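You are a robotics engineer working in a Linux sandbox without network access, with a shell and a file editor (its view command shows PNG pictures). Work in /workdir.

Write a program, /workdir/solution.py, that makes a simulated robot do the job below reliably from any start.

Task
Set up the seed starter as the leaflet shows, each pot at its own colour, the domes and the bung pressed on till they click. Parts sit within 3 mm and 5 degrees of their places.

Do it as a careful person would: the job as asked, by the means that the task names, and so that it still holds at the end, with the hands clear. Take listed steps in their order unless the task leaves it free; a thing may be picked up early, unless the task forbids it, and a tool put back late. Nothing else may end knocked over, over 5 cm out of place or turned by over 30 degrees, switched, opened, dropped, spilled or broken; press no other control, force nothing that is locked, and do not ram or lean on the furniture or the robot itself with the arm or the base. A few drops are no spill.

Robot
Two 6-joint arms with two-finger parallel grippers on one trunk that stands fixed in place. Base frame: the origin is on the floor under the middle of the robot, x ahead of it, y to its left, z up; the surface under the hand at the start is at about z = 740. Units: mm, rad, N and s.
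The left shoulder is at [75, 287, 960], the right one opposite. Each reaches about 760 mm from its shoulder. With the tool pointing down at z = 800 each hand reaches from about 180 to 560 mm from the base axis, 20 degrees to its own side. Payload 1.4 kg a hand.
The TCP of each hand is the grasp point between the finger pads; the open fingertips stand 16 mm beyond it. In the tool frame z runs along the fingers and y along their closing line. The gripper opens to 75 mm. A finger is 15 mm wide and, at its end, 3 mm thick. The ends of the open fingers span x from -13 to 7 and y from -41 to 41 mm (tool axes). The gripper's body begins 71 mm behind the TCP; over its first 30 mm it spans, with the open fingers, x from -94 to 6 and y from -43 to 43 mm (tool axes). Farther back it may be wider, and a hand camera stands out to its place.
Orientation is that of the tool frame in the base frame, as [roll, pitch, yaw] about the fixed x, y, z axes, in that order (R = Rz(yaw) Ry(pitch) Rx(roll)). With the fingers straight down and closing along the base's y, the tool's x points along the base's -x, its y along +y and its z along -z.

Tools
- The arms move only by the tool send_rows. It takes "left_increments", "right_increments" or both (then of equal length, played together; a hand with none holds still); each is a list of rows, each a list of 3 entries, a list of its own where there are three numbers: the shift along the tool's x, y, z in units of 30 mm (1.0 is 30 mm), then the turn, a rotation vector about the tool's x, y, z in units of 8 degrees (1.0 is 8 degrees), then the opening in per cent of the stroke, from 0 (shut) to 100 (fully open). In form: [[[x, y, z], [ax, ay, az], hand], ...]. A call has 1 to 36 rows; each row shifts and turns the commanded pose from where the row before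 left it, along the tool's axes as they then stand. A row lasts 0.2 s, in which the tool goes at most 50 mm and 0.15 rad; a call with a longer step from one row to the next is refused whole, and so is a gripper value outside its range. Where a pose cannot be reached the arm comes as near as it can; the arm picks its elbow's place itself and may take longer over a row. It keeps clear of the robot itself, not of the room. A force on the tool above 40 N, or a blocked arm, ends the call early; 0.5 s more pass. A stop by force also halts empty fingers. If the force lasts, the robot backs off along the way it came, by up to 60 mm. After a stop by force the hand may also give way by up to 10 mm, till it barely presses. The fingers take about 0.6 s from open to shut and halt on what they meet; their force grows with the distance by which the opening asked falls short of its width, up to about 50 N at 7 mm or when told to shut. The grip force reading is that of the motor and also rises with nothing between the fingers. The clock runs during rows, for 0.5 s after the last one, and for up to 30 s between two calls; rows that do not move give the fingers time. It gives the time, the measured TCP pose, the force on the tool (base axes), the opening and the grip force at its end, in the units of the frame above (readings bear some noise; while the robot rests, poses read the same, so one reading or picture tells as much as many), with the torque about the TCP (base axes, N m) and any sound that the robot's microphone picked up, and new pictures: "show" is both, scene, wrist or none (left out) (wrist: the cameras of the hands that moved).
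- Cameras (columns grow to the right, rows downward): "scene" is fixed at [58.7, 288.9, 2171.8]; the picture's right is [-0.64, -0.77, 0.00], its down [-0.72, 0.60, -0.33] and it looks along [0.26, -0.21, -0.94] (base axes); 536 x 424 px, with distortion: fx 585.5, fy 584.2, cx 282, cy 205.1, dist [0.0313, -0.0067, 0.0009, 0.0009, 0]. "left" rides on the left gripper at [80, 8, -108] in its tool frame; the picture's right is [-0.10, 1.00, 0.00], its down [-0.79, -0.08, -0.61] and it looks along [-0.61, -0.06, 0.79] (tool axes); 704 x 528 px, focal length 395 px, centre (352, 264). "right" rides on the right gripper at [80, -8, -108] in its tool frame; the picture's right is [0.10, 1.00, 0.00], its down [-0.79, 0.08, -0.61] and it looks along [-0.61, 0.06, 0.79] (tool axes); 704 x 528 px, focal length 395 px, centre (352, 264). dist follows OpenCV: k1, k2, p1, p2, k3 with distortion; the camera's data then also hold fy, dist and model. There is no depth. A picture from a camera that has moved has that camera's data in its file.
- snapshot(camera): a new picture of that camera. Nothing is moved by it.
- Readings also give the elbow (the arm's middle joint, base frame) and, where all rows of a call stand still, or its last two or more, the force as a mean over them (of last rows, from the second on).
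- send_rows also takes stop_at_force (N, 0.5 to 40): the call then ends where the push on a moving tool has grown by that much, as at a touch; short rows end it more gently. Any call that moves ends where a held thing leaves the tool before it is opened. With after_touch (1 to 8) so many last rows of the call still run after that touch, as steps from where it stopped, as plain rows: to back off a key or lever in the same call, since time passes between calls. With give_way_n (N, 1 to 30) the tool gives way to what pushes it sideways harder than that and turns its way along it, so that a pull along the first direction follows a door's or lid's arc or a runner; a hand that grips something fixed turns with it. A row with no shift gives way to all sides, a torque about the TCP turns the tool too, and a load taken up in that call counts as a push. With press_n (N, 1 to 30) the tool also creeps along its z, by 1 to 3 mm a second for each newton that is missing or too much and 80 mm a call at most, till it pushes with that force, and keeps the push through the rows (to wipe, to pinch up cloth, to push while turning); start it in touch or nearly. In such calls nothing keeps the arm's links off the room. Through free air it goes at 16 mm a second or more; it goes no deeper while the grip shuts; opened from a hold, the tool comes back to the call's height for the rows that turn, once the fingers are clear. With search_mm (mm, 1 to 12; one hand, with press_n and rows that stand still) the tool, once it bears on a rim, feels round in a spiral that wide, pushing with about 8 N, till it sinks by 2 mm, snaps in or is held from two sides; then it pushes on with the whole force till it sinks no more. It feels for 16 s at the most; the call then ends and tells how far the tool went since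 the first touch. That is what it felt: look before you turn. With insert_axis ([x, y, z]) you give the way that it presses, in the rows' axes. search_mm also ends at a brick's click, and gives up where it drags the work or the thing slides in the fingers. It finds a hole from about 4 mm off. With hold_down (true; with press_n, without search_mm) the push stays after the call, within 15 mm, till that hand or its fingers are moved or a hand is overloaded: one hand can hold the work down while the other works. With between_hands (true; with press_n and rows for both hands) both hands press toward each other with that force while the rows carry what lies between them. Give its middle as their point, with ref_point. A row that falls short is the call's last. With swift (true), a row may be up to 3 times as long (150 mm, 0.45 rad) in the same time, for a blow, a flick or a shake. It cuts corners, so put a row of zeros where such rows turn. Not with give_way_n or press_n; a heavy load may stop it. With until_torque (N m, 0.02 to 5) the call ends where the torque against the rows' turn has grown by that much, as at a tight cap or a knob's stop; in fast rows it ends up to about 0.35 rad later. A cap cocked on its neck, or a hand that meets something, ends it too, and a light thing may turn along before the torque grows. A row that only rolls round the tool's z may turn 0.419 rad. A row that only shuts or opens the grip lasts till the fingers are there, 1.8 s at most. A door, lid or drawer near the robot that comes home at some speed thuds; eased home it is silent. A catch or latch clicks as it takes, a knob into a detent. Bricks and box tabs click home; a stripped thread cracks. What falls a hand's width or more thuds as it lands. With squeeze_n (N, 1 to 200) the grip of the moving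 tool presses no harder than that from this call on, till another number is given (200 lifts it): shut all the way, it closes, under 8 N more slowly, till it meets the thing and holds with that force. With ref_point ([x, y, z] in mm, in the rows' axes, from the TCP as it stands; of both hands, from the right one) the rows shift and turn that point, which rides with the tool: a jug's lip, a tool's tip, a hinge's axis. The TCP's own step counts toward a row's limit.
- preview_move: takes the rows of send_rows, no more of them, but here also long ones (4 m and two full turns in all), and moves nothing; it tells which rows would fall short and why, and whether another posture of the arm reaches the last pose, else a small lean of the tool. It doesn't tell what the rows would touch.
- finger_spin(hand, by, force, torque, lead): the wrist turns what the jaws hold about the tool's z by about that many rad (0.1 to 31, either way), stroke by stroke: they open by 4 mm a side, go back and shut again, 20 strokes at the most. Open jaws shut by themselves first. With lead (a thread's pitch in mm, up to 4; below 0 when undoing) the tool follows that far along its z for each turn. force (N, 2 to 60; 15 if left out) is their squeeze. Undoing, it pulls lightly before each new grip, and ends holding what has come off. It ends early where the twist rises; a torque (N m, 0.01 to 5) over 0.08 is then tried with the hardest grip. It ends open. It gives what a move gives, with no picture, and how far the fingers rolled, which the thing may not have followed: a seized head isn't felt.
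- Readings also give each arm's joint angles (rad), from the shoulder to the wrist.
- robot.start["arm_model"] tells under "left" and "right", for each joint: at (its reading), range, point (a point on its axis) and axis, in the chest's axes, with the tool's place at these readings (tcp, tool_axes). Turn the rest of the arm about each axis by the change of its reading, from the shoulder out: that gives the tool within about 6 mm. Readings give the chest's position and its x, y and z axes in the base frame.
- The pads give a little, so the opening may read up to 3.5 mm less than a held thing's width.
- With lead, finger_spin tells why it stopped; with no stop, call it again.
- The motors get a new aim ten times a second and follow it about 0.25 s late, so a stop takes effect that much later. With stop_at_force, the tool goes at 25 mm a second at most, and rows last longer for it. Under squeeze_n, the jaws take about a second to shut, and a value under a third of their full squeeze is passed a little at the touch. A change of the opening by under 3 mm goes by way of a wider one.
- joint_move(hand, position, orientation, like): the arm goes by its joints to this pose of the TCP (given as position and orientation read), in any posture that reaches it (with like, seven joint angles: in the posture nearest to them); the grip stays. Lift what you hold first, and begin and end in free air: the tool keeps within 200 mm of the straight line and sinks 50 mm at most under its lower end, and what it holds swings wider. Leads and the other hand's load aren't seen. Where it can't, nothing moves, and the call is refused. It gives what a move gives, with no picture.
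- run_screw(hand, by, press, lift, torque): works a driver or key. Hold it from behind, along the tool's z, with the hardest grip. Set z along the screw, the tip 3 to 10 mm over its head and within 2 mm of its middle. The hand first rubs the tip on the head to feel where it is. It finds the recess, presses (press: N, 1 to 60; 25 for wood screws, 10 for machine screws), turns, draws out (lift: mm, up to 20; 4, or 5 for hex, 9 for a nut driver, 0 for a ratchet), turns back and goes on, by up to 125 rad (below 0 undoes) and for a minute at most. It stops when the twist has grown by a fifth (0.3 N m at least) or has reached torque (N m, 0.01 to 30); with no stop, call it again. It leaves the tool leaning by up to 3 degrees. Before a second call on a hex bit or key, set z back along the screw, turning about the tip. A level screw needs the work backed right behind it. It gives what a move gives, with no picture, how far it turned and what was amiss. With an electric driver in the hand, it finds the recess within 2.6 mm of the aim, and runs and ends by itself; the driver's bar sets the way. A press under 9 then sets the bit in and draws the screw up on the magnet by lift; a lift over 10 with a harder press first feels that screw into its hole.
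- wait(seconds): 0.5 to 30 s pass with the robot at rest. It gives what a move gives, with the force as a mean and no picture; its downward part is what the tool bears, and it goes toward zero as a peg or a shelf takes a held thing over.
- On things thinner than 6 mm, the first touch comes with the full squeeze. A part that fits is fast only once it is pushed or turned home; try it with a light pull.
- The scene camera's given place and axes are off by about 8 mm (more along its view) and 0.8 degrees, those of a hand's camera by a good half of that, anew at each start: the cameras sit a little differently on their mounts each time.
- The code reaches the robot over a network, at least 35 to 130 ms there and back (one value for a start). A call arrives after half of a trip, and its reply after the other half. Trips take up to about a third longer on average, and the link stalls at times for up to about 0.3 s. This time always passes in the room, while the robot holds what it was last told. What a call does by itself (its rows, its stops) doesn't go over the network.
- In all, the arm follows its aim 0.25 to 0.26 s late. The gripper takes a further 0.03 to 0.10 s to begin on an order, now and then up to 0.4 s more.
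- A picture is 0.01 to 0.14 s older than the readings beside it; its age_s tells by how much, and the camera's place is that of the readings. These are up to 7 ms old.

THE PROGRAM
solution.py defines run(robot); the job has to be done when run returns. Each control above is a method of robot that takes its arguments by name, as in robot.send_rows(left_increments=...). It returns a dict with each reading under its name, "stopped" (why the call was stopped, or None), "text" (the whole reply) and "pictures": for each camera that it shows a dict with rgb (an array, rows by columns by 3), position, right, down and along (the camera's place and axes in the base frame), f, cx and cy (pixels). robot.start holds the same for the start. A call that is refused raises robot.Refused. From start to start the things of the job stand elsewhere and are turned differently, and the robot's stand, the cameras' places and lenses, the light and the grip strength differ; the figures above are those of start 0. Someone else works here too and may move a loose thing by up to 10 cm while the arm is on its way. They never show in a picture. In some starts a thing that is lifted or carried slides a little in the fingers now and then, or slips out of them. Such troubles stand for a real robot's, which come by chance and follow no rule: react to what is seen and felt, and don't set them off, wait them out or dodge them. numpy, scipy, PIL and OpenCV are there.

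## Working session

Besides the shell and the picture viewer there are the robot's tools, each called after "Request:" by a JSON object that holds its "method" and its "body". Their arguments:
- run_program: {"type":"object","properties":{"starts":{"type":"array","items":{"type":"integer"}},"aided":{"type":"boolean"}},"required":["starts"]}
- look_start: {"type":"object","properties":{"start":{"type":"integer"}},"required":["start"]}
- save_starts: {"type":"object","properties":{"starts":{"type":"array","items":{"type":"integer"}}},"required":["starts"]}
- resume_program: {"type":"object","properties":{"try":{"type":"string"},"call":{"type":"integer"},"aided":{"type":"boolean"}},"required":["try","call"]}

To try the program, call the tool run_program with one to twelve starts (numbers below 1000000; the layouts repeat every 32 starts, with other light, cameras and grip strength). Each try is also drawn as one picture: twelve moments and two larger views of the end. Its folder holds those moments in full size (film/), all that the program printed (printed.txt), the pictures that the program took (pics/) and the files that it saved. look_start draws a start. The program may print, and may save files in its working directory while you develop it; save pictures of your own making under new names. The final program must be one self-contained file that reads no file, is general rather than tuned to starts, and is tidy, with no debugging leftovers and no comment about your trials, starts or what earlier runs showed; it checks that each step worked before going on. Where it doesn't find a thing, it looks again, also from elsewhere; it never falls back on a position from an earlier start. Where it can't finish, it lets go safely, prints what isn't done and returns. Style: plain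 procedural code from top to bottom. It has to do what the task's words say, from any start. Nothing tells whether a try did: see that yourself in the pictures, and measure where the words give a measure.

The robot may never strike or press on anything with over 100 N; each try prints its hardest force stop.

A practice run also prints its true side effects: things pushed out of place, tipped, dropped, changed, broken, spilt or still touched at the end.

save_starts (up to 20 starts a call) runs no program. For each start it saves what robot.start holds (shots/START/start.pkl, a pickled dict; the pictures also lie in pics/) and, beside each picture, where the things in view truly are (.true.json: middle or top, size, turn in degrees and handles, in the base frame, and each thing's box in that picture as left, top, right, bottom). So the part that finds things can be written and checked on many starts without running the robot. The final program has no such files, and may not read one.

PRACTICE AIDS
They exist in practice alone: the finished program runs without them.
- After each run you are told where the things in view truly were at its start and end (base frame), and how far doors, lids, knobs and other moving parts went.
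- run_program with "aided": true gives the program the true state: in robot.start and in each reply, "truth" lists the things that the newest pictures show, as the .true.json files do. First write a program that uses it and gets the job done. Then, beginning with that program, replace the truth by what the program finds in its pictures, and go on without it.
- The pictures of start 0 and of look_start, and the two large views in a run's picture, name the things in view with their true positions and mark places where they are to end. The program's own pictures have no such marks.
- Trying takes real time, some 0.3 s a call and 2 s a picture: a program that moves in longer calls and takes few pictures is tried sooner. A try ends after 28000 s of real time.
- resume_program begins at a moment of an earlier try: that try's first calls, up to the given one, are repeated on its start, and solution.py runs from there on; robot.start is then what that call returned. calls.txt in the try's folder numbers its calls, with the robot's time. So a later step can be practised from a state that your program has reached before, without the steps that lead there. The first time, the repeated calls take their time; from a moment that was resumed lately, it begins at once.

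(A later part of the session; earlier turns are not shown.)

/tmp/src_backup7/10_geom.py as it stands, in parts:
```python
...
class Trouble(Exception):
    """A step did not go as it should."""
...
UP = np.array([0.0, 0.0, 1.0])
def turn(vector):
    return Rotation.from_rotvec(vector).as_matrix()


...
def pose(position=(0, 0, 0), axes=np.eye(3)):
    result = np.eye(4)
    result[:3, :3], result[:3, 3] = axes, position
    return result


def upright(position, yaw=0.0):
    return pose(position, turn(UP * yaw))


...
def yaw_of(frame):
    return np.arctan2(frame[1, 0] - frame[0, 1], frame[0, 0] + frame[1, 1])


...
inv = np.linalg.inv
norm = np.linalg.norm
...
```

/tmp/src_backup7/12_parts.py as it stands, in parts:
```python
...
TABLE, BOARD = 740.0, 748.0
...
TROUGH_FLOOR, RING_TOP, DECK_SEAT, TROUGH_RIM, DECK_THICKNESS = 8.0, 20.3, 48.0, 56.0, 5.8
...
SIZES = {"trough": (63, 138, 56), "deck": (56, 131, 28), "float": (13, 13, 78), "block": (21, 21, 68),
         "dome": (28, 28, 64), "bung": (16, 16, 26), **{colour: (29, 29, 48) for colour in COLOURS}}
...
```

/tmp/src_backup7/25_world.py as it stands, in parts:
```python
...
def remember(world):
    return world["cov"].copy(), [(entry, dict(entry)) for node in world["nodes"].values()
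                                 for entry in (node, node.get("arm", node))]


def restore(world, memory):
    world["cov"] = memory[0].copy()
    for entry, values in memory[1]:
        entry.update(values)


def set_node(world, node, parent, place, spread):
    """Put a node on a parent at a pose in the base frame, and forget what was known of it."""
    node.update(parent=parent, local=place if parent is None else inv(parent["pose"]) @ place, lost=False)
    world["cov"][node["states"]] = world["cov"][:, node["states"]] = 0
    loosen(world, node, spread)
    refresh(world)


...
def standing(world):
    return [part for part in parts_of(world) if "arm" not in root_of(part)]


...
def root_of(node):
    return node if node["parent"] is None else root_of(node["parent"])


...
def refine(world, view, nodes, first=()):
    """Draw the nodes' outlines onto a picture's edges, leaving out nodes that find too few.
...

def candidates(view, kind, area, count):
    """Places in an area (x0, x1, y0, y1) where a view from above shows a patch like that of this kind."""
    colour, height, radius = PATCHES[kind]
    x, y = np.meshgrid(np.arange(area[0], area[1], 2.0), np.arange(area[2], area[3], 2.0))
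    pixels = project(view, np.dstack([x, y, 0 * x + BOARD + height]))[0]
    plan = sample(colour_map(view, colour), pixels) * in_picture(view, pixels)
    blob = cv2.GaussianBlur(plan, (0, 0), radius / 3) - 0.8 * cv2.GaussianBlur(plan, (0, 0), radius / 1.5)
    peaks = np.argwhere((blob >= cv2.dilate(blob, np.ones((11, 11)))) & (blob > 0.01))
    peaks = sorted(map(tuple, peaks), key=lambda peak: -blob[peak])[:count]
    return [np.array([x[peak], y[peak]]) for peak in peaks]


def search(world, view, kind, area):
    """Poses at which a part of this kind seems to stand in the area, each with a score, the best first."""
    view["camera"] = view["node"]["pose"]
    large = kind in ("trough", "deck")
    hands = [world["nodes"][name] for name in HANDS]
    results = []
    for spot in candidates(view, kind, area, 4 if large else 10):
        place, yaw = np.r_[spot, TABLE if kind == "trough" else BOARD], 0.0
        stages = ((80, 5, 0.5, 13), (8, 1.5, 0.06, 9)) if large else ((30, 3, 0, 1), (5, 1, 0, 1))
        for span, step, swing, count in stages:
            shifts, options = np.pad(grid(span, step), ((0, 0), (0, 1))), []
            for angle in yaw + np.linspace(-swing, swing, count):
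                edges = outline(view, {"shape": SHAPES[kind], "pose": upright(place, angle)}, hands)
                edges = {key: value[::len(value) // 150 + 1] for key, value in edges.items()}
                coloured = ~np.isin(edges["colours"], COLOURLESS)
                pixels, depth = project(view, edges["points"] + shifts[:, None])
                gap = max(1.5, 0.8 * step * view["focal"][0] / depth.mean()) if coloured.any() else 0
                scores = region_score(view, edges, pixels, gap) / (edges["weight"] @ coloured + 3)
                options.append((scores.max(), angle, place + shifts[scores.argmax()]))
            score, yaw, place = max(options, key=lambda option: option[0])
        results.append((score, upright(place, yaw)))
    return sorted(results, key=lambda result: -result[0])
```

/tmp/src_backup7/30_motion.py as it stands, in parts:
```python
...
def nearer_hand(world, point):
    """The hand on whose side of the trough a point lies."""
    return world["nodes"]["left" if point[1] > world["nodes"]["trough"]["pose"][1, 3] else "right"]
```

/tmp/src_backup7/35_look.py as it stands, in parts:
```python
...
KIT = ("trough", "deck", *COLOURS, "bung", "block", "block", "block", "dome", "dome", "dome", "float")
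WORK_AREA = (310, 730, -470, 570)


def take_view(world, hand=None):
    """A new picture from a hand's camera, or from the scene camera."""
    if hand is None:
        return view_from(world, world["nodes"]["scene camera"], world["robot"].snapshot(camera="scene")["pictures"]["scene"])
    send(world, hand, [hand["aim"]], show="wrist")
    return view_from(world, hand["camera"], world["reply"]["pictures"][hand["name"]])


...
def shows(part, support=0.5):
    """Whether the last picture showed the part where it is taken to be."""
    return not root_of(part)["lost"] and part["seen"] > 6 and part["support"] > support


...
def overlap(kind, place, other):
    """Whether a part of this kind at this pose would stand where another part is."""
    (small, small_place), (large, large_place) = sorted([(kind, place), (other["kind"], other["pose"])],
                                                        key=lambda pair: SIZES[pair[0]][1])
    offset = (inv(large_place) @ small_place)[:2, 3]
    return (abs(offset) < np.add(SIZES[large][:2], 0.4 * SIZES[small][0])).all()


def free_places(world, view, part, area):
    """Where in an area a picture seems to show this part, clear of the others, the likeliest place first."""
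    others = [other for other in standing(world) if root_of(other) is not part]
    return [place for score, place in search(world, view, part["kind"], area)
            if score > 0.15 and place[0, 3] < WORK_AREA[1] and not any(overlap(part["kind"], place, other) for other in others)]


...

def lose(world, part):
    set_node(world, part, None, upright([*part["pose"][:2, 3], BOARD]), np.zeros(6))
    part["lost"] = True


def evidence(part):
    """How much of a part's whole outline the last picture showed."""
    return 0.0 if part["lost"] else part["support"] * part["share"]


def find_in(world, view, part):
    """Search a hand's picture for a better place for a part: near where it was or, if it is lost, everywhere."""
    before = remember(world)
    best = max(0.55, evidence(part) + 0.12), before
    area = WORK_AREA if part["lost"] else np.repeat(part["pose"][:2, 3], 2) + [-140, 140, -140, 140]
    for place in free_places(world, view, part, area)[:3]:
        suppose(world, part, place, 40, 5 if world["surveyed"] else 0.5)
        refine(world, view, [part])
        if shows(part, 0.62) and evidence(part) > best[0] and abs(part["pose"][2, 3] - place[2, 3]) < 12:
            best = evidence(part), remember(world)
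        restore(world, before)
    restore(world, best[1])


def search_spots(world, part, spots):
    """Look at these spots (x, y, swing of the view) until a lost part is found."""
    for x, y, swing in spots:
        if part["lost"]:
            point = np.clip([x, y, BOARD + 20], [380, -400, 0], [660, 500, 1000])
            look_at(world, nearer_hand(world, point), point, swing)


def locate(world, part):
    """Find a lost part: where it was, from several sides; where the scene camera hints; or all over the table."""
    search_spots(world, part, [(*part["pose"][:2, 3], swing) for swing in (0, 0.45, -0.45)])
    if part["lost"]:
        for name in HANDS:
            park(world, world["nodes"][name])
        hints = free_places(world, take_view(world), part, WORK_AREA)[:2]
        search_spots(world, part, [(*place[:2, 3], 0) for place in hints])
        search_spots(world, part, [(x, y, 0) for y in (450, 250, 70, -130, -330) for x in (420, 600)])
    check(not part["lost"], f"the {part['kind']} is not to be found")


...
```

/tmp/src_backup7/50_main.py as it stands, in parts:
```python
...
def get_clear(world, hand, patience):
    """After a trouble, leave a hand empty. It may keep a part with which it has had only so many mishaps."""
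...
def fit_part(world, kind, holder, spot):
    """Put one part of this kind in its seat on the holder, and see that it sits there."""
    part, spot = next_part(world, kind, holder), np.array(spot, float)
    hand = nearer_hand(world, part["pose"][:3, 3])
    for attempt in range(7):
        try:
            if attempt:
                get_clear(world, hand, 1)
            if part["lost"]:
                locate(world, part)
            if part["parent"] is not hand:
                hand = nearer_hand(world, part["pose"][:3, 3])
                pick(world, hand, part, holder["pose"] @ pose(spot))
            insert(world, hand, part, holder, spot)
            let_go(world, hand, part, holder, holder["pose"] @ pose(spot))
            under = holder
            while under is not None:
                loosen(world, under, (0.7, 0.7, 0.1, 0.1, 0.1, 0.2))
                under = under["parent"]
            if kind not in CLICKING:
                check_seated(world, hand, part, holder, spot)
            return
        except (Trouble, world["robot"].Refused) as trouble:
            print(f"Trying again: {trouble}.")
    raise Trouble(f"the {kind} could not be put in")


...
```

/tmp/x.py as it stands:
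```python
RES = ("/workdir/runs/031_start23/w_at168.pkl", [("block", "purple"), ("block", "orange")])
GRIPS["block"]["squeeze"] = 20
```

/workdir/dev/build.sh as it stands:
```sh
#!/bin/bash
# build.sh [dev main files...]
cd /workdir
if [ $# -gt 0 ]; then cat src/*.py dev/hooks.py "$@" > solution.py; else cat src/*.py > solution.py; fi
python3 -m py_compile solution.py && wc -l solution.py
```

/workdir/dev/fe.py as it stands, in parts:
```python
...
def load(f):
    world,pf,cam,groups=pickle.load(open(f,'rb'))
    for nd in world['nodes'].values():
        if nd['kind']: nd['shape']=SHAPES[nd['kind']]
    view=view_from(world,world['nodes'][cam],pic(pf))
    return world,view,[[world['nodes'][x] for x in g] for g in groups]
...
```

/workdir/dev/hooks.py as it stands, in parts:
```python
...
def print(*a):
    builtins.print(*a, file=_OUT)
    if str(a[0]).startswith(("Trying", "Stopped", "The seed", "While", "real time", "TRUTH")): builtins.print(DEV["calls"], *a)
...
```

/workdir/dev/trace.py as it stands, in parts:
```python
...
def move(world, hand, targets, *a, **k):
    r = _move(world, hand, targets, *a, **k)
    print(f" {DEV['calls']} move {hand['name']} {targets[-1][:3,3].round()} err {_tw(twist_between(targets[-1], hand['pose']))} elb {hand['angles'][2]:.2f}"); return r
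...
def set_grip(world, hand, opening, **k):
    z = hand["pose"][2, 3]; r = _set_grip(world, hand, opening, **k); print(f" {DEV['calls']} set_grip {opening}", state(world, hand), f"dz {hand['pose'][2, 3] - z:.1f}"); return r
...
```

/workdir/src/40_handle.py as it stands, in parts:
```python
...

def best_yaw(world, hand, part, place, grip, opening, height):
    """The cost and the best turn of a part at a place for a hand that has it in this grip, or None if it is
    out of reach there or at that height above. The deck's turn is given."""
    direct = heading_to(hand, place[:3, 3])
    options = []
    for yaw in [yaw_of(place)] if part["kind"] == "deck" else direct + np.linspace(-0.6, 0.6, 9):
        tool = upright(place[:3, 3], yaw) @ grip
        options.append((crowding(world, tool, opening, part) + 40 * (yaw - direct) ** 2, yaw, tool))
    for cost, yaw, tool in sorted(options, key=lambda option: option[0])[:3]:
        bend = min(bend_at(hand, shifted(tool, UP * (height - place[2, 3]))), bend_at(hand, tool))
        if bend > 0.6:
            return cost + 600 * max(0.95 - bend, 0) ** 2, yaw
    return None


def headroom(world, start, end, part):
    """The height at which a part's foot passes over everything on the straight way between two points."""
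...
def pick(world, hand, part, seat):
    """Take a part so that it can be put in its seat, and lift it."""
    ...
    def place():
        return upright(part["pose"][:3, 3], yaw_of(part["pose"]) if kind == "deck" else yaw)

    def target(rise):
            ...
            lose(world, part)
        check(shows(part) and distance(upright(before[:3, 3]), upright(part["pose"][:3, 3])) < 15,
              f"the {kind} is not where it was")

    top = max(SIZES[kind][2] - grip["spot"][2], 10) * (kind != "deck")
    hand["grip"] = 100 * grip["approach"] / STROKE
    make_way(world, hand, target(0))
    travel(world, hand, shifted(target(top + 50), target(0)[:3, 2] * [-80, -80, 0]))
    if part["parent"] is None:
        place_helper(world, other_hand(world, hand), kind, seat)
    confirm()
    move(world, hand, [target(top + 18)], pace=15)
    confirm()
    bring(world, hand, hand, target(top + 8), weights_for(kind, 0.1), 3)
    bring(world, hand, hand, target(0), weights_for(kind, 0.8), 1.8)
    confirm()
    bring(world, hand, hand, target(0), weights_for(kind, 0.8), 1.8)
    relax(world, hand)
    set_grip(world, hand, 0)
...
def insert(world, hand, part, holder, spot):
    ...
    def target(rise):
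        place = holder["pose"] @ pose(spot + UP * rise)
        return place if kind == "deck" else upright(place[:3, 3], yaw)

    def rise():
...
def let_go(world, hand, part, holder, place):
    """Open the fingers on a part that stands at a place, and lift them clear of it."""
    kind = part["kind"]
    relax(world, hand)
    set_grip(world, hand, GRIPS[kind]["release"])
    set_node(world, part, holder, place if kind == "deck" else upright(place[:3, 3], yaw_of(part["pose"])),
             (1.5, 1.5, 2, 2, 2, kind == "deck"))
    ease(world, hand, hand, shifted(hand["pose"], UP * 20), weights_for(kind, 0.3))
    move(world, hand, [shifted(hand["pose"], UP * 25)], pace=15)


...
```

```bash
cd /workdir && cat > /tmp/sl.py <<'EOF'
import re,glob,numpy as np,sys
for d in sorted(sum([glob.glob(a) for a in sys.argv[1:]],[])):
    L=open(d+'/trace.txt').read().split('\n'); out=[]; k=0
    for l in L:
        if l.startswith('====='): k=0
        m=re.match(r'\s+held (.*) change \[(.*?)\] \[(.*?)\] open (\S+)',l)
        if m:
            k+=1; a=np.array(m[2].split(),float); b=np.array(m[3].split(),float)
            if (k>1 and (np.linalg.norm(a)>1.3 or np.linalg.norm(b)>2)) or (k==1 and (abs(a[2])>2 or np.linalg.norm(b)>3)): out.append(f"{m[1]}#{k} {a} {b}")
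    print(d[5:], '; '.join(out))
EOF
python3 /tmp/sl.py 'runs/029_*' 'runs/030_*' 'runs/031_*' 'runs/033_*' 'runs/035_*' 'runs/036_*' | awk 'NF>1' | cut -c1-260
```

```text
029_start4 block 3#2 [-1.1  0.  -3.2] [ 0.1 -0.5 -0. ]; block 2#2 [ 0.3  0.  -1.4] [-0.   2.8  0. ]; block 2#3 [ 0.  -0.  -1.9] [0.2 0.9 0. ]
029_start5 deck#5 [-0.1  0.1  0.2] [0.5 3.  0.1]
029_start6 block 2#3 [0.  0.1 0.7] [ 2.4 -0.6 -0. ]; block 3#3 [ 0.5  0.  -0.3] [-0.3 -6.  -0. ]; block 3#4 [-0.7 -0.   0.5] [0.2 5.5 0. ]; block 3#5 [-0.4  0.2  0.9] [2.8 1.6 0.1]
029_start7 purple#3 [0.1 0.  0.2] [ 0.1 -2.6  0. ]; orange#3 [0.1 0.  0.2] [ 0.2 -2.2  0. ]
030_start11 deck#2 [-0.1  0.  -0.6] [-0.   2.1 -0.2]; orange#3 [0.1 0.  0.4] [ 0.5 -2.6 -0. ]
030_start12 deck#2 [-0.1  0.  -0.4] [0.  2.3 0.1]; orange#3 [0.  0.  0.2] [ 0.4 -2.3 -0. ]
030_start14 blue#2 [-0.   0.  -1.9] [-0.5 -0.8 -0. ]
030_start15 deck#2 [-0.2  0.  -0.7] [ 0.   3.5 -0. ]
030_start17 block 1#2 [-0.1 -0.1 -3.5] [-0.5  0.1  0. ]
030_start18 orange#3 [-0.   0.   0.3] [ 0.3 -2.  -0. ]
030_start19 float#2 [-1.1 -0.6  0.6] [0.6 0.5 0. ]; float#3 [-0.5 -0.2  0.1] [ 0.3 -2.   0. ]
031_start20 float#2 [-1.5 -0.2  0.6] [ 0.2 -0.2 -0. ]
031_start21 float#2 [-1.7 -0.   0.7] [-0.1 -1.2  0. ]; orange#3 [ 0.  -0.   0.2] [ 0.1 -2.  -0. ]; blue#3 [ 0.8 -0.1  0.8] [-0.4 -8.2 -0. ]; blue#5 [-0.9 -0.   0.3] [-1.   7.5 -0. ]; blue#6 [ 0.2 -0.   0.9] [ 0.7 -1.9 -0. ]
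031_start23 float#2 [-1.1  0.2  0.8] [-0.4 -0.6  0. ]; orange#3 [ 0.1 -0.   0.2] [ 0.2 -2.2 -0. ]
031_start25 block 2#3 [0.2 0.  1.3] [ 0.1 -1.4 -0. ]
031_start26 orange#3 [-0.5  0.  -3.4] [-0.  -1.2 -0. ]
031_start28 float#2 [-1.   0.3 -1.4] [-0.8 -0.  -0. ]; orange#3 [0.2 0.1 0.2] [ 0.3 -2.5 -0. ]
031_start29 orange#3 [0.  0.  0.2] [ 0.3 -2.4 -0. ]; blue#3 [ 0.2 -0.1  0.1] [-0.3 -2.3 -0. ]
031_start30 orange#3 [ 0.1 -0.   0.2] [ 0.1 -2.5  0. ]; blue#3 [-0.   0.   0.3] [-0.1 -2.2 -0. ]
031_start31 blue#3 [-0.   0.   0.2] [-0.3 -2.2 -0. ]
033_start21 float#2 [-1.6  0.   0.6] [-0.  -1.3  0. ]
033_start23 deck#3 [-0.3  0.  -0.5] [-0.   2.4 -0. ]
033_start25 float#2 [-1.2  0.1  0.5] [-0.2 -0.1  0. ]
033_start30 float#2 [-1.3 -0.2  0.3] [-0.   0.1  0. ]
033_start32 deck#5 [0.  0.1 0.1] [ 1.6 -1.3  0.2]
033_start33 block 3#4 [-0.2  0.1  0.8] [ 2.4  1.9 -0. ]
033_start34 float#2 [-1.5 -0.1  0.5] [-0.1 -0.1  0. ]
035_start32 float#2 [-1.4 -0.1  0.3] [ 0.2 -0.4 -0. ]
035_start35 float#2 [-1.7 -0.4  0.7] [ 0.  -0.5  0. ]
035_start37 float#2 [-1.5 -0.2  0.8] [ 0.  -0.9  0. ]
035_start38 float#2 [-1.7 -0.1  0.4] [ 0.1 -0.8 -0. ]
035_start42 float#2 [-1.4  0.3  0.6] [-0.1 -1.1  0. ]
035_start43 float#3 [-0.3  0.1 -0.3] [-0.4 -2.2  0. ]
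035_start44 float#2 [-1.3 -0.1 -0. ] [ 0.  -0.5  0. ]
036_start46 float#2 [ 2.6  0.  -1.1] [-0.2  2.4  0. ]; block 1#4 [-0.   0.   0.5] [ 2.  -0.4  0. ]
036_start48 float#3 [-1.8 -0.1  0.9] [ 0.  -0.2 -0. ]
036_start50 float#2 [-1.7  0.   0.4] [-0.1 -2.   0. ]
036_start51 float#2 [-1.6 -0.2  0.1] [ 0.2 -1.2 -0. ]; deck#2 [-0.4 -0.  -1. ] [-0.3  3.1 -0.1]; block 1#4 [0.1 0.1 1.9] [-0.8 -0.4 -0. ]
036_start52 float#2 [-1.6  0.   0.3] [-0.4 -1.3  0. ]; block 3#4 [-0.8  0.2  1.8] [5.5 3.7 0.2]; block 3#5 [ 0.7 -0.5 -1.7] [-5.  -4.1  0.2]; block 3#7 [-0.9 -0.1  1.7] [4.8 3.2 0.1]
036_start53 float#2 [-1.9 -0.1  0.5] [-0.1 -1.7  0. ]
036_start54 float#2 [-1.4 -0.3  0.3] [ 0.1 -0.1 -0. ]
036_start55 dome 1#1 [-1.4 -1.4 -0.4] [ 0.5 -5.1  0. ]; dome 1#2 [4.4 0.6 1.9] [-0.8  5.  -0.1]
```

```bash
cd /workdir && for s in 25 23 27; do grep -n -m1 -B9 -A3 "Trying again" runs/031_start$s/trace.txt | cut -c1-200; echo; done; python3 - <<'EOF'
import pickle,numpy as np
for d,c in (('035_start32',65),('036_start50',67)):
    log=pickle.load(open(f'/workdir/runs/{d}/log.pkl','rb'))
    for i in range(c-3,c):
        nm,k,r=log[i]; rows=k.get('left_increments',[]); print(d,i+1,r['time_s'],len(rows),r['left_position'],r['left_opening'])
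    print(np.array([x[0] for x in rows]).round(1)[:14].tolist())
EOF
```

```text
73- 60 move left [551. 348. 784.] err [0.4 1.5 1.4] [-0.2 -0.  -0. ] elb 1.27
74-  fit v061_left 0.3s trough:1.00/39/1.0
75- 62 ease left [ 0.9  0.6 17.8] -> [-0.1 -0.5  1.7] [0.  0.5 0. ] +++-++ F [1.6, 0.0, 1.4]
76-  fit v063_left 0.8s trough:1.00/31/2.0
77- 64 ease left [-0.4  1.7  1.4] -> [-0.5  0.   2. ] [-0.2  0.5 -0. ] +..+-. F [-1.8, -0.7, -0.7]
78- 66 set_grip 0 F [-4.5, 0.2, 0.0] open 15.3 gf 51.9 elb 1.26 dz 0.2
79- 67 move left [552. 349. 800.] err [ 2.9  0.3 -1.6] [ 0.1 -0.5  0. ] elb 1.22
80-  fit v068_left 1.0sR trough:1.00/24/1.7 deck:0.18/446/0.2
81-  fit v068_leftx 0.4sR deck:0.17/446/0.0
82:Trying again: the deck is not seen in the fingers.
83-== checkpoint held68 call 68 time 127.3 real 137
84-   call 69 send_rows stopped in row 5 (left hand): the held thing left the tool; the commanded pose is now the measured one ['stopped in row 5 (left hand): the held thing left the tool; the command
85- 70 reset left [ 606.   231.5 -534.5  347.9  168.3  609.1]

228- 177 ease right [1.4 0.2 0.1] -> [ 1.1 -0.1  0.5] [-0.9  1.7  0.1] --.+.+ F [-1.0, 0.4, -0.4]
229-  fit v178_right 0.4s trough:0.94/78/2.1 deck:0.67/69/2.1 blue:0.97/39/1.8 float:0.81/21/1.7
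230- 180 set_grip 0 F [0.6, 0.2, -0.5] open 40.0 gf 6.2 elb 1.99 dz 0.1
231- 181 move right [ 532. -153.  842.] err [ 0.5 -0.1 -1.2] [-0.  -0.  -0.1] elb 1.95
232-  fit v182_right 0.5s trough:0.87/97/1.2 deck:0.66/83/1.2 blue:0.99/47/1.2 float:0.71/36/1.3 block 1:0.92/85/0.4
233-  held block 1 change [-0.7 -0.4 -0.2] [ 0.1 -0.6  0. ] open 40.0 
234-== checkpoint held182 call 182 time 347.5 real 359
235-   call 183 send_rows stopped in row 15 (right hand): the held thing left the tool; the commanded pose is now the measured one ['stopped in row 15 (right hand): the held thing left the tool; the c
236- 184 reset right [ 175.9  487.3 -873.1  380.7  -32.2  -36.4]
237:Trying again: the right arm was stopped on its way.
238-TRUTH block [517.0, -83.0, 815.0] tilt 87 yaw -56.0 off by 157
239- 186 set_grip 70 F [-0.1, 0.1, 0.0] open 70.4 gf 0.0 elb 1.38 dz -0.2
240- 187 move right [430. -53. 973.] err [-0.2  0.2  2.5] [ 0.4 -0.4 -0.1] elb 1.16

260- 197 ease right [2.6 0.  2.6] -> [-0.6 -0.3  1.5] [-0.   2.6 -0.3] ...+.. F [-0.9, -0.4, -1.0]
261-  fit v198_right 0.4s trough:0.91/87/0.6 deck:0.92/32/0.5 float:1.00/12/0.5
262- 200 set_grip 0 F [-0.5, -0.1, 0.7] open 40.0 gf 6.1 elb 1.87 dz 0.6
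263- 201 move right [ 517. -233.  843.] err [-1.1 -0.1 -1.9] [-0.1  0.2 -0. ] elb 1.83
264-  fit v202_right 0.6s trough:0.87/86/1.0 deck:0.88/36/0.9 float:0.88/22/0.8 block 2:0.92/83/0.6
265-  held block 2 change [-0.4 -0.4 -0.1] [ 0.1 -1.   0. ] open 40.0 
266-== checkpoint held202 call 202 time 365.1 real 370
267-   call 203 send_rows stopped in row 8 (right hand): the held thing left the tool; the commanded pose is now the measured one ['stopped in row 8 (right hand): the held thing left the tool; the com
268- 204 reset right [  495.    638.6 -1086.5   446.9   -13.5   -20. ]
269:Trying again: the right arm was stopped on its way.
270-TRUTH block [575.0, -255.0, 767.0] tilt 86 yaw -151.0 off by 84
271- 206 set_grip 70 F [-0.7, -0.1, -1.1] open 69.9 gf 0.0 elb 1.63 dz 0.3
272- 207 move right [ 395. -231.  973.] err [-0.6 -1.4  0.9] [-0.5 -0.   0. ] elb 1.61

035_start32 63 127.1 5 [552.0, 355.4, 790.0] 15.4
035_start32 64 127.8 1 [552.0, 355.4, 789.9] 15.4
035_start32 65 130.4 22 [555.0, 295.1, 867.2] 0.0
[[0.1, 0.0, 0.0], [-0.2, -0.0, -0.6], [-0.2, -0.0, -0.6], [-0.2, -0.0, -0.6], [-0.2, -0.0, -0.6], [0.1, -0.8, 0.2], [0.0, -0.7, 0.0], [0.0, -0.7, 0.0], [0.2, -0.7, 0.3], [0.0, -0.7, 0.0], [-0.0, -0.7, 0.0], [-0.0, -0.7, 0.0], [-0.0, -0.7, 0.0], [-0.0, -0.7, 0.0]]
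036_start50 65 132.0 5 [582.8, 358.7, 801.3] 15.5
036_start50 66 132.7 1 [582.9, 358.7, 801.2] 15.5
036_start50 67 135.4 23 [574.5, 283.7, 881.2] 0.0
[[0.0, -0.1, 0.1], [-0.3, 0.0, -0.6], [-0.3, 0.0, -0.6], [-0.3, 0.0, -0.6], [-0.3, 0.0, -0.6], [0.2, -0.7, 0.1], [0.1, -0.7, -0.1], [0.1, -0.7, -0.1], [0.1, -0.7, -0.1], [0.1, -0.7, -0.1], [0.2, -0.7, -0.1], [0.2, -0.7, 0.3], [0.1, -0.7, -0.1], [0.1, -0.7, -0.1]]
```

```bash
cd /workdir && cat dev/res.py; ls runs/036_start57/*.pkl | head -20; grep -n "checkpoint\|=====" runs/036_start57/trace.txt | head -8; sed -n 60,66p runs/036_start57/calls.txt | cut -c1-150
```

```text
# ---- resume from a checkpoint: RES = (path, [steps])
def run(robot):
    robot = Spy(robot)
    world = load_world(robot, RES[0]); nodes = world["nodes"]
    for n in nodes.values(): n.setdefault("share", 0.)
    try:
        PRE(world)
        for kind, holder in RES[1]:
            i = COLOURS.index(kind) if kind in COLOURS else 0
            spot = {"float": (*STEM_HOLE, TROUGH_FLOOR), "deck": (0, 0, DECK_SEAT), "block": (0, 0, POT_FLOOR), "dome": (0, 0, DOME_SEAT), "bung": (*FILLER_HOLE, BUNG_SEAT)}.get(kind, (*POT_HOLES[i], POT_SEAT))
            fit_part(world, kind, nodes[holder], spot)
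        print("The seed: steps done")
    except Trouble as t:
        print("Stopped", t)
    finally: dump_log(); print("real time %.0f" % (time.time() - DEV["t0"]))
def PRE(world): pass
runs/036_start57/eases.pkl
runs/036_start57/log.pkl
runs/036_start57/start.pkl
runs/036_start57/w_at121.pkl
runs/036_start57/w_at145.pkl
runs/036_start57/w_at171.pkl
runs/036_start57/w_at201.pkl
runs/036_start57/w_at239.pkl
runs/036_start57/w_at25.pkl
runs/036_start57/w_at274.pkl
runs/036_start57/w_at307.pkl
runs/036_start57/w_at343.pkl
runs/036_start57/w_at376.pkl
runs/036_start57/w_at55.pkl
runs/036_start57/w_at93.pkl
runs/036_start57/w_held104.pkl
runs/036_start57/w_held131.pkl
runs/036_start57/w_held156.pkl
runs/036_start57/w_held184.pkl
runs/036_start57/w_held220.pkl
82:===== float on trough
83:== checkpoint at25 call 25 time 59.6 real 52
97:== checkpoint held37 call 37 time 82.2 real 76
122:===== deck on trough
123:== checkpoint at55 call 55 time 112.9 real 118
141:== checkpoint held71 call 71 time 137.6 real 140
174:===== purple on deck
175:== checkpoint at93 call 93 time 176.4 real 187
60 124.0 s send_rows
61 124.8 s joint_move
62 125.6 s send_rows
63 127.2 s send_rows
64 129.3 s send_rows
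65 130.7 s send_rows
66 132.1 s send_rows
```

```bash
cd /workdir && python3 - <<'EOF'
def sub(p, a, b):
    s=open(p).read(); assert s.count(a)==1, (p, a, s.count(a)); open(p,'w').write(s.replace(a,b))
p='src/25_world.py'
sub(p,'''def candidates(view, kind, area, count):''','''def candidates(view, kind, area, rest, count):''')
sub(p,"0 * x + BOARD + height]","0 * x + BOARD + rest[2, 3] + height]")
sub(p,'''def search(world, view, kind, area):
    """Poses at which a part of this kind seems to stand in the area, each with a score, the best first."""''','''def search(world, view, kind, area, rest):
    """Poses at which a part of this kind seems to rest in the area, each with a score, the best first."""''')
sub(p,"candidates(view, kind, area, 4 if large else 10)","candidates(view, kind, area, rest, 4 if large else 10)")
sub(p,'''"pose": upright(place, angle)}, hands)''','''"pose": upright(place, angle) @ rest}, hands)''')
sub(p,"results.append((score, upright(place, yaw)))","results.append((score, upright(place, yaw) @ rest))")
p='src/35_look.py'
sub(p,'''WORK_AREA = (310, 730, -470, 570)
''','''WORK_AREA = (310, 730, -470, 570)
# A part rests flat on its board. A dropped deck may also be propped up on the trough or on the pots.
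FLAT = np.eye(4)
PROPPED = [pose(UP * height, turn(np.radians([roll, pitch, 0])))
           for height, roll, pitch in ((28, -14, 0), (48, 0, 0), (32, 12, 0), (28, 0, 24), (28, 0, -24))]
''')
s=open(p).read()
a=s.index("def free_places"); b=s.index("def lose(")
s=s[:a]+'''def free_places(world, view, part, area, rest):
    """Where in an area a picture seems to show this part, clear of the others, the likeliest place first."""
    others = [other for other in standing(world) if root_of(other) is not part and rest is FLAT]
    return [place for score, place in search(world, view, part["kind"], area, rest) if score > 0.15
            and place[0, 3] < WORK_AREA[1] and not any(overlap(part["kind"], place, other) for other in others)]


'''+s[b:]
a=s.index("def find_in"); b=s.index("def search_spots")
s=s[:a]+'''def find_in(world, view, part):
    """Search a hand's picture for a better place for a part: near where it was or, if it is lost, everywhere."""
    before = remember(world)
    best = max(0.55, evidence(part) + 0.12), before
    area = WORK_AREA if part["lost"] else np.repeat(part["pose"][:2, 3], 2) + [-140, 140, -140, 140]
    dropped = part["kind"] == "deck" and part["lost"] and world["surveyed"]
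    for rest in [FLAT] + PROPPED * dropped:
        up, tilt = (5 if world["surveyed"] else 0.5, 0.1) if rest is FLAT else (15, 8)
        for place in free_places(world, view, part, area, rest)[:3]:
            set_node(world, part, None, place, (40, 40, up, tilt, tilt, 5 * (SIZES[part["kind"]][1] > 100)))
            refine(world, view, [part])
            if shows(part, 0.62) and evidence(part) > best[0] and abs(part["pose"][2, 3] - place[2, 3]) < 12 + 2 * tilt:
                best = evidence(part), remember(world)
            restore(world, before)
    restore(world, best[1])


'''+s[b:]
s=s.replace("free_places(world, take_view(world), part, WORK_AREA)[:2]","free_places(world, take_view(world), part, WORK_AREA, FLAT)[:2]")
open(p,'w').write(s)
p='src/40_handle.py'
sub(p,'''def best_yaw(''','''def turned(kind, place, yaw):
    """A round part stands upright and may count as having any turn. The deck's pose is given."""
    return place if kind == "deck" else upright(place[:3, 3], yaw)


def best_yaw(''')
sub(p,'''    out of reach there or at that height above. The deck's turn is given."""''','''    out of reach there or at that height above."""''')
sub(p,'''        tool = upright(place[:3, 3], yaw) @ grip
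''','''        tool = turned(part["kind"], place, yaw) @ grip
''')
sub(p,'''        return upright(part["pose"][:3, 3], yaw_of(part["pose"]) if kind == "deck" else yaw)
''','''        return turned(kind, part["pose"], yaw)
''')
sub(p,'''    if part["parent"] is None:
        part["home"] = place()
''','''    if part["pose"][2, 3] < BOARD + 8 and part["parent"] is None:
        part["home"] = place()
''')
sub(p,'''        place = holder["pose"] @ pose(spot + UP * rise)
        return place if kind == "deck" else upright(place[:3, 3], yaw)
''','''        return turned(kind, holder["pose"] @ pose(spot + UP * rise), yaw)
''')
sub(p,'''    set_node(world, part, holder, place if kind == "deck" else upright(place[:3, 3], yaw_of(part["pose"])),
             (1.5, 1.5, 2, 2, 2, kind == "deck"))''','''    set_node(world, part, holder, turned(kind, place, yaw_of(part["pose"])), (1.5, 1.5, 2, 2, 2, kind == "deck"))''')
EOF
sed -i 's/f"  held {part\[.name.\]} change {m} {a} open {hand\[.opening.\]}"/f"  held {part[\x27name\x27]} change {m} {a} open {hand[\x27opening\x27]} share {part[\x27share\x27]:.2f}"/' dev/trace.py; grep -n "  held" dev/trace.py
cat > /tmp/drop.py <<'EOF'
RES = ("/workdir/runs/036_start57/w_held71.pkl", [("deck", "trough")])
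FRAC, PITCH = @F@, @P@
def PRE(world):
    hand, part = world["nodes"]["left"], world["nodes"]["deck"]; goal = world["nodes"]["trough"]["pose"]
    h = headroom(world, part["pose"][:3, 3], goal[:3, 3], part)
    a = upright([*part["pose"][:2, 3], h], yaw_of(part["pose"])); b = upright([*(part["pose"][:2, 3] * (1 - FRAC) + FRAC * goal[:2, 3]), h], yaw_of(part["pose"]))
    move(world, hand, [e @ inv(part["local"]) for e in (a, b @ pose((-PITCH * 0.6, 0, 0), turn([0, np.radians(PITCH), 0])))], pace=22)
    set_grip(world, hand, 45); set_grip(world, hand, 0)
    get_clear(world, hand, 1)
EOF
sed 's/@F@/0.3/; s/@P@/0/' /tmp/drop.py > /tmp/x.py; dev/build.sh dev/trace.py dev/res.py /tmp/x.py
```

```text
29:    print(f"  held {part['name']} change {m} {a} open {hand['opening']} share {part['share']:.2f}", "SLID" if norm(m) > 2.5 or norm(a) > 4 else "")
1711 solution.py
```

Request:
{"method": "resume_program", "body": {"try": "036_start57", "call": 71, "aided": true}}

```text
start 57: the program ran to its end; ended at 208 s after 39 calls; force stops 0; side effects: none; picture: runs/037_start57/film.png
truly, at the start (base frame, mm): seed starter trough middle [534.0, 52.0, 768.0], turned -91.0 degrees; water level float middle [445.0, -193.0, 787.0], turned -92.0 degrees; seed starter deck middle [560.0, 350.0, 762.0], turned -92.0 degrees; purple starter pot middle [433.0, 265.0, 772.0], turned -92.0 degrees; compost block middle [531.0, -156.0, 782.0], turned -92.0 degrees; orange starter pot middle [440.0, 445.0, 772.0], turned -92.0 degrees; compost block middle [528.0, -241.0, 782.0], turned -42.0 degrees; blue starter pot middle [437.0, 355.0, 772.0], turned -92.0 degrees; compost block middle [525.0, -326.0, 782.0], turned 8.0 degrees; seedling dome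 middle [619.0, -159.0, 780.0], turned -92.0 degrees; seedling dome middle [616.0, -244.0, 780.0], turned -92.0 degrees; seedling dome middle [613.0, -329.0, 780.0], turned -92.0 degrees; filler bung middle [442.0, -283.0, 761.0], turned -92.0 degrees; seed pot board middle [509.0, 352.0, 744.0], turned -92.0 degrees; seed dome board middle [528.0, -241.0, 747.0], turned -92.0 degrees
truly, at the end (base frame, mm): seed starter trough middle [534.0, 52.0, 768.0], turned -91.0 degrees; water level float middle [552.0, -54.0, 787.0], turned -73.0 degrees; seed starter deck middle [533.0, 52.0, 802.0], turned -91.0 degrees; purple starter pot middle [433.0, 265.0, 772.0], turned -92.0 degrees; compost block middle [531.0, -156.0, 782.0], turned -92.0 degrees; orange starter pot middle [440.0, 445.0, 772.0], turned -92.0 degrees; compost block middle [528.0, -241.0, 782.0], turned -42.0 degrees; blue starter pot middle [437.0, 355.0, 772.0], turned -92.0 degrees; seedling dome middle [619.0, -159.0, 780.0], turned -92.0 degrees; seedling dome middle [616.0, -244.0, 780.0], turned -92.0 degrees; seedling dome middle [613.0, -329.0, 780.0], turned -92.0 degrees; seed starter leaflet middle [799.0, 68.0, 873.0], turned -85.0 degrees; seed dome board middle [528.0, -241.0, 747.0], turned -92.0 degrees; seed pot board middle [509.0, 352.0, 744.0], turned -92.0 degrees
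75 TRUTH deck [553.0, 264.0, 792.0] tilt 14 yaw -92.0 off by 999
110 The seed: steps done
110 real time 192
```

```bash
cd /workdir; grep -v " ease \| reset " runs/037_start57/trace.txt | cut -c1-200 | head -40; sed 's/@F@/0.65/; s/@P@/20/' /tmp/drop.py > /tmp/x.py; dev/build.sh dev/trace.py dev/res.py /tmp/x.py
```

```text
 72 move left [539. 258. 868.] err [-0.1 -0.1 -1.5] [0.  0.3 0.2] elb 1.37
 73 set_grip 45 F [1.8, -0.4, -0.6] open 45.6 gf 0.1 elb 1.37 dz 3.2
 74 set_grip 0 F [4.0, -0.4, 0.2] open 0.0 gf 39.9 elb 1.37 dz 1.2
TRUTH deck [553.0, 264.0, 792.0] tilt 14 yaw -92.0 off by 999
 76 set_grip 15.0 F [-0.2, -0.3, 0.0] open 15.0 gf 0.2 elb 1.37 dz 0.4
===== deck on trough
== checkpoint at76 call 76 time 145.9 real 111
 77 move left [429. 271. 973.] err [ 0.2  0.4 -0.7] [-0.1 -0.2  0.1] elb 1.51
  fit v078_left 0.5s trough:0.74/216/1.2 float:0.82/55/1.5
  find_in deck 4.8s [555.  261.5 748. ] True 0.88 415 0.71 -> [551.6 260.9 779.3] False 0.88 share 0.98 FOUND
 grip deck left lean 22 yaw -0.02 0.1s
 79 move left [510. 279. 846.] err [-0.6  0.7  0.6] [-0.1 -0.  -0.1] elb 1.62
  fit v080_left 0.3s trough:0.91/64/0.7
 81 move left [539. 261. 815.] err [0.3 0.3 0.9] [-0.2 -0.1 -0. ] elb 1.49
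  fit v082_left 0.2s trough:0.72/31/1.8
  fit v087_left 0.2s trough:0.84/19/1.2
 89 set_grip 0 F [1.0, 0.5, -0.3] open 15.6 gf 51.9 elb 1.50 dz -0.0
 90 move left [539. 263. 828.] err [-0.2  0.2 -2.2] [-0.  0.  0.] elb 1.46
  fit v091_left 0.2s trough:0.93/27/0.5 deck:0.90/421/0.9
  held deck change [0.1 0.8 0.3] [ 0.  -0.1  0.1] open 15.6 share 0.72 
== checkpoint held91 call 91 time 172.8 real 139
 92 move left [521.  48. 869.] err [ 0.6 -0.8  1. ] [-0.3 -0.2 -0.3] elb 0.95
  fit v093_left 0.6sR trough:0.94/51/1.4 block 1:0.00/9/1.2 float:0.37/19/1.2 deck:0.87/419/0.1
  fit v094_right 0.5s trough:0.91/151/1.2 float:0.97/44/0.8 deck:0.86/251/1.4
  held deck change [-0.  -0.1  0. ] [-0.  -0.   0.1] open 15.6 share 0.75 
  fit v096_left 0.3s trough:1.00/40/0.8 float:0.18/10/1.0 deck:0.84/419/0.0
  fit v097_right 0.5s trough:0.90/141/0.0 float:0.98/28/0.1 deck:0.89/260/0.3
  held deck change [ 0.  0. -0.] [-0.   0.   0.1] open 15.6 share 0.80 
 98 lower 12.8 moved [ -4.3   2.4 -13.2] dq [-0.5 20.1 11.1 -3.4 -1.6 -0.1] F [-4.7, 3.1, -1.4]
  fit v100_left 0.4s trough:1.00/52/0.5 float:0.96/25/0.7 deck:0.76/411/0.1
  fit v101_right 0.5s trough:0.88/123/0.0 orange:0.36/31/0.0 blue:0.29/37/0.0 float:0.88/22/0.1 deck:0.75/257/0.2
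  find_in orange 0.2s [438.3 445.7 747.8] False 0.36 31 0.77 -> [438.3 445.7 747.8] False 0.36 share 0.77 
  find_in blue 0.1s [435.1 355.4 747.9] False 0.29 37 0.79 -> [435.1 355.4 747.9] False 0.29 share 0.79 
  held deck change [-0.1  0.1  0.1] [-0.   0.1  0. ] open 15.6 share 0.78 
 102 lower 10.8 moved [-2.6  1.4 -7.4] dq [ 0.3 12.4  4.1 -1.1  0.1 -0.1] F [-0.2, 0.0, 1.3]
 103 feel 5 [-1.9  0.5  6.5] -> [-1.1  0.8 -0.3] F [-1.9, 1.1, 0.8]
  fit v104_left 0.3s trough:0.96/139/0.9 float:0.95/37/0.9 deck:0.87/321/0.1
  fit v105_right 0.4s trough:0.91/157/0.0 blue:0.34/37/0.1 float:1.00/26/0.0 deck:0.89/155/0.1
  find_in blue 0.1s [435.  355.4 747.9] False 0.34 37 0.79 -> [435.  355.4 747.9] False 0.34 share 0.79 
  held deck change [-0. -0. -0.] [-0.2  0.2  0. ] open 15.6 share 0.47 
1711 solution.py
```

Request:
{"method": "resume_program", "body": {"try": "036_start57", "call": 71, "aided": true}}

```text
start 57: the program ran to its end; ended at 206 s after 40 calls; force stops 0; side effects: none; picture: runs/038_start57/film.png
truly, at the start (base frame, mm): seed starter trough middle [534.0, 52.0, 768.0], turned -91.0 degrees; water level float middle [445.0, -193.0, 787.0], turned -92.0 degrees; seed starter deck middle [560.0, 350.0, 762.0], turned -92.0 degrees; purple starter pot middle [433.0, 265.0, 772.0], turned -92.0 degrees; compost block middle [531.0, -156.0, 782.0], turned -92.0 degrees; orange starter pot middle [440.0, 445.0, 772.0], turned -92.0 degrees; compost block middle [528.0, -241.0, 782.0], turned -42.0 degrees; blue starter pot middle [437.0, 355.0, 772.0], turned -92.0 degrees; compost block middle [525.0, -326.0, 782.0], turned 8.0 degrees; seedling dome middle [619.0, -159.0, 780.0], turned -92.0 degrees; seedling dome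 middle [616.0, -244.0, 780.0], turned -92.0 degrees; seedling dome middle [613.0, -329.0, 780.0], turned -92.0 degrees; filler bung middle [442.0, -283.0, 761.0], turned -92.0 degrees; seed pot board middle [509.0, 352.0, 744.0], turned -92.0 degrees; seed dome board middle [528.0, -241.0, 747.0], turned -92.0 degrees
truly, at the end (base frame, mm): seed starter trough middle [534.0, 52.0, 768.0], turned -91.0 degrees; water level float middle [552.0, -54.0, 787.0], turned -73.0 degrees; seed starter deck middle [534.0, 51.0, 802.0], turned -91.0 degrees; purple starter pot middle [433.0, 265.0, 772.0], turned -92.0 degrees; compost block middle [531.0, -156.0, 782.0], turned -92.0 degrees; orange starter pot middle [440.0, 445.0, 772.0], turned -92.0 degrees; compost block middle [528.0, -241.0, 782.0], turned -42.0 degrees; blue starter pot middle [437.0, 355.0, 772.0], turned -92.0 degrees; seedling dome middle [619.0, -159.0, 780.0], turned -92.0 degrees; seedling dome middle [616.0, -244.0, 780.0], turned -92.0 degrees; seedling dome middle [613.0, -329.0, 780.0], turned -92.0 degrees; seed starter leaflet middle [799.0, 68.0, 873.0], turned -85.0 degrees; seed dome board middle [528.0, -241.0, 747.0], turned -92.0 degrees; seed pot board middle [509.0, 352.0, 744.0], turned -92.0 degrees
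76 TRUTH deck [521.0, 160.0, 810.0] tilt 0 yaw -91.0 off by 999
111 The seed: steps done
111 real time 73
```

```bash
cd /workdir && cat > /tmp/drop2.py <<'EOF'
RES = ("/workdir/runs/036_start57/w_held71.pkl", [("deck", "trough")])
CASES = @C@
def PRE(world):
    hand, part, trough = world["nodes"]["left"], world["nodes"]["deck"], world["nodes"]["trough"]; goal = trough["pose"]; home = part["home"]
    for i, (frac, pitch, dx, yaw) in enumerate(CASES):
        print("Trying case", frac, pitch, dx, yaw)
        if i:
            for attempt in range(3):
                try:
                    if attempt: get_clear(world, hand, 1)
                    if part["lost"]: locate(world, part)
                    if part["parent"] is not hand: pick(world, hand, part, goal @ pose((0, 0, DECK_SEAT)))
                    break
                except Trouble as t: print("Trying again", t)
            else: raise Trouble("not recovered")
        h = 852
        a = upright([*part["pose"][:2, 3], h], yaw_of(part["pose"])); b = upright([*(home[:2, 3] * (1 - frac) + frac * goal[:2, 3] + [dx, 0]), h], yaw_of(home) + np.radians(yaw))
        move(world, hand, [e @ inv(part["local"]) for e in (a, b, b @ pose((0, 0, 0), turn([0, np.radians(pitch), 0])))], pace=22)
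        set_grip(world, hand, 45); set_grip(world, hand, 0)
        get_clear(world, hand, 1)
EOF
sed 's/@C@/[(0.45, 20, -28, -7), (0.85, 15, 0, 0), (0.1, 20, -25, -7), (0.7, 20, -25, -7), (1.0, 5, -6, 0)]/' /tmp/drop2.py > /tmp/x.py; dev/build.sh dev/trace.py dev/res.py /tmp/x.py
```

```text
1722 solution.py
```

Request:
{"method": "resume_program", "body": {"try": "036_start57", "call": 71, "aided": true}}

```text
start 57: the program ran to its end; ended at 992 s after 261 calls; force stops 0; side effects: none; picture: runs/039_start57/film.png
truly, at the start (base frame, mm): seed starter trough middle [534.0, 52.0, 768.0], turned -91.0 degrees; water level float middle [445.0, -193.0, 787.0], turned -92.0 degrees; seed starter deck middle [560.0, 350.0, 762.0], turned -92.0 degrees; purple starter pot middle [433.0, 265.0, 772.0], turned -92.0 degrees; compost block middle [531.0, -156.0, 782.0], turned -92.0 degrees; orange starter pot middle [440.0, 445.0, 772.0], turned -92.0 degrees; compost block middle [528.0, -241.0, 782.0], turned -42.0 degrees; blue starter pot middle [437.0, 355.0, 772.0], turned -92.0 degrees; compost block middle [525.0, -326.0, 782.0], turned 8.0 degrees; seedling dome middle [619.0, -159.0, 780.0], turned -92.0 degrees; seedling dome middle [616.0, -244.0, 780.0], turned -92.0 degrees; seedling dome middle [613.0, -329.0, 780.0], turned -92.0 degrees; filler bung middle [442.0, -283.0, 761.0], turned -92.0 degrees; seed pot board middle [509.0, 352.0, 744.0], turned -92.0 degrees; seed dome board middle [528.0, -241.0, 747.0], turned -92.0 degrees
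truly, at the end (base frame, mm): seed starter trough middle [534.0, 52.0, 768.0], turned -91.0 degrees; water level float middle [552.0, -54.0, 787.0], turned -73.0 degrees; seed starter deck middle [530.0, 53.0, 823.0], turned -93.0 degrees; purple starter pot middle [431.0, 265.0, 772.0], turned -92.0 degrees; compost block middle [531.0, -156.0, 782.0], turned -92.0 degrees; orange starter pot middle [440.0, 445.0, 772.0], turned -92.0 degrees; compost block middle [528.0, -241.0, 782.0], turned -42.0 degrees; blue starter pot middle [437.0, 355.0, 772.0], turned -92.0 degrees; compost block middle [525.0, -326.0, 782.0], turned 8.0 degrees; seedling dome middle [619.0, -159.0, 780.0], turned -92.0 degrees; seedling dome middle [616.0, -244.0, 780.0], turned -92.0 degrees; seedling dome middle [613.0, -329.0, 780.0], turned -92.0 degrees; filler bung middle [442.0, -283.0, 761.0], turned -92.0 degrees; seed pot board middle [509.0, 352.0, 744.0], turned -92.0 degrees; seed starter leaflet middle [799.0, 68.0, 873.0], turned -85.0 degrees; seed dome board middle [528.0, -241.0, 747.0], turned -92.0 degrees
71 Trying case 0.45 20 -28 -7
75 TRUTH deck [519.0, 227.0, 800.0] tilt 16 yaw -99.0 off by 999
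76 Trying case 0.85 15 0 0
94 TRUTH deck [522.0, 100.0, 810.0] tilt 0 yaw -92.0 off by 999
95 Trying case 0.1 20 -25 -7
113 TRUTH deck [527.0, 334.0, 762.0] tilt 0 yaw -97.0 off by 999
114 Trying case 0.7 20 -25 -7
131 TRUTH deck [511.0, 140.0, 810.0] tilt 0 yaw -99.0 off by 999
132 Trying case 1.0 5 -6 0
153 TRUTH deck [530.0, 53.0, 823.0] tilt 9 yaw -93.0 off by 999
184 Trying again: the deck is not to be found.
217 Trying again: the deck is not to be found.
251 Trying again: the deck is not to be found.
286 Trying again: the deck is not to be found.
319 Trying again: the deck is not to be found.
328 Trying again: the left arm was stopped on its way.
332 Trying again: the left arm was stopped on its way.
332 Stopped the deck could not be put in
332 real time 947
```

```bash
cd /workdir && grep -v "  fit \|find_in" runs/039_start57/trace.txt | tail -32 | cut -c1-260
```

```text
 293 reset left [ -6.5   4.9   4.9  -0.4 -11.6  -7.3]
 293 move left [454. 153. 973.] err [ 1.3 -1.1  2. ] [ 0.1 -0.1 -0.1] elb 1.18
 295 move left [270. 450. 970.] err [-0.2 -0.2  0.9] [-0.2 -0.  -0.2] elb 1.82
 296 move right [ 270. -450.  970.] err [ 0.3 -1.2 -0.5] [-0.7  0.3  0.2] elb 1.84
 298 move left [304. 401. 973.] err [-0.4  0.2 -0.2] [-0.  -0.  -0.1] elb 1.95
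 301 reset left [  1.4  18.9 -21.2  20.8   9.3 -10.3]
 301 move left [478. 416. 973.] err [ 1.6 -0.9  2.5] [ 0.3 -0.8  0. ] elb 1.12
 303 move left [295. 267. 973.] err [ 0.7 -0.1  0.4] [ 0.  -0.6 -0. ] elb 2.04
 305 move left [474. 262. 973.] err [0.8 0.3 1.3] [ 0.1 -0.5 -0.1] elb 1.24
 307 move left [314. 138. 973.] err [ 2.2 -0.7  1.3] [-0.3 -0.2  0.1] elb 1.81
 309 move left [484. 119. 973.] err [0.7 0.5 1.7] [-0.2 -0.3 -0.1] elb 0.89
 312 reset right [  9.6  13.  -19.9  -6.6   8.9  -3.3]
 312 move right [ 306. -184.  973.] err [-0.6 -1.8 -1.7] [-0.1  0.1 -0.1] elb 1.95
 314 move right [ 480. -168.  973.] err [ 0.1 -0.3  2. ] [ 0.1 -0.5 -0. ] elb 1.13
 316 move right [ 294. -320.  973.] err [ 0.5 -0.1  1.2] [ 0.1 -0.1  0.1] elb 2.05
 318 move right [ 474. -323.  973.] err [ 0.8 -1.   1.4] [-0.3 -0.3 -0.1] elb 1.29
Trying again: the deck is not to be found.
 321 move left [417. 110. 973.] err [ 0.2  0.5 -0.4] [-0.2  0.4  0.4] elb 1.32
 323 move left [402.  56. 973.] err [-0.  -0.8  0.9] [-0.2 -0.4 -0.2] elb 1.20
 grip deck right lean 40 yaw -0.02 0.2s
 325 move left [270. 450. 970.] err [-0.6 -1.5  0. ] [-0.1  0.  -0. ] elb 1.83
 326 move right [467.  57. 871.] err [0.9 1.1 1.2] [-0.3 -0.2 -0.3] elb 1.12
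   call 327 send_rows None ['left hand out of reach, approached as far as the arm can: row 14 (row 14: the arm would meet the other arm; short by 23.0 mm and 0.105 rad)']
 328 reset left [ 277.5  253.7 -228.9 -166.5 -128.3 -274.4]
Trying again: the left arm was stopped on its way.
 grip deck right lean 40 yaw -0.02 0.2s
 330 move right [467.  57. 871.] err [ 1.5  0.9 -0.2] [ 0.  -0.1 -0. ] elb 1.13
   call 331 send_rows None ['left hand out of reach, approached as far as the arm can: row 3 (row 3: the arm would meet the other arm; short by 15.0 mm and 0.07 rad)']
 332 reset left [ 253.4  248.6 -226.4 -150.4 -126.1 -261.8]
Trying again: the left arm was stopped on its way.
Stopped the deck could not be put in
real time 947
```

```bash
cd /workdir && python3 - <<'EOF'
def sub(p, a, b):
    s=open(p).read(); assert s.count(a)==1, (p, a, s.count(a)); open(p,'w').write(s.replace(a,b))
sub('src/35_look.py','''# A part rests flat on its board. A dropped deck may also be propped up on the trough or on the pots.''','''# A part rests flat on its board. A dropped deck may also be propped up on the trough, the float or the pots.''')
sub('src/35_look.py','''PROPPED = [pose(UP * height, turn(np.radians([roll, pitch, 0])))
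           for height, roll, pitch in ((28, -14, 0), (48, 0, 0), (32, 12, 0), (28, 0, 24), (28, 0, -24))]''','''PROPPED = [pose(UP * height, turn(np.radians([roll, pitch, 0]))) for height, roll, pitch in
           ((28, -14, 0), (48, 0, 0), (60, -9, 0), (32, 12, 0), (28, 0, 24), (28, 0, -24))]''')
sub('src/50_main.py','''                hand = nearer_hand(world, part["pose"][:3, 3])
                pick''','''                hand = nearer_hand(world, part["pose"][:3, 3] + [0, 120 * hand["side"], 0])
                pick''')
EOF
sed 's/@C@/[(1.0, 5, -6, 0), (0.93, 25, -15, -7), (0.25, 30, -40, -7), (0.55, 25, -20, 5), (1.0, 0, 2, 0), (0.8, 30, 10, 0)]/' /tmp/drop2.py > /tmp/x.py; dev/build.sh dev/trace.py dev/res.py /tmp/x.py
```

```text
1722 solution.py
```

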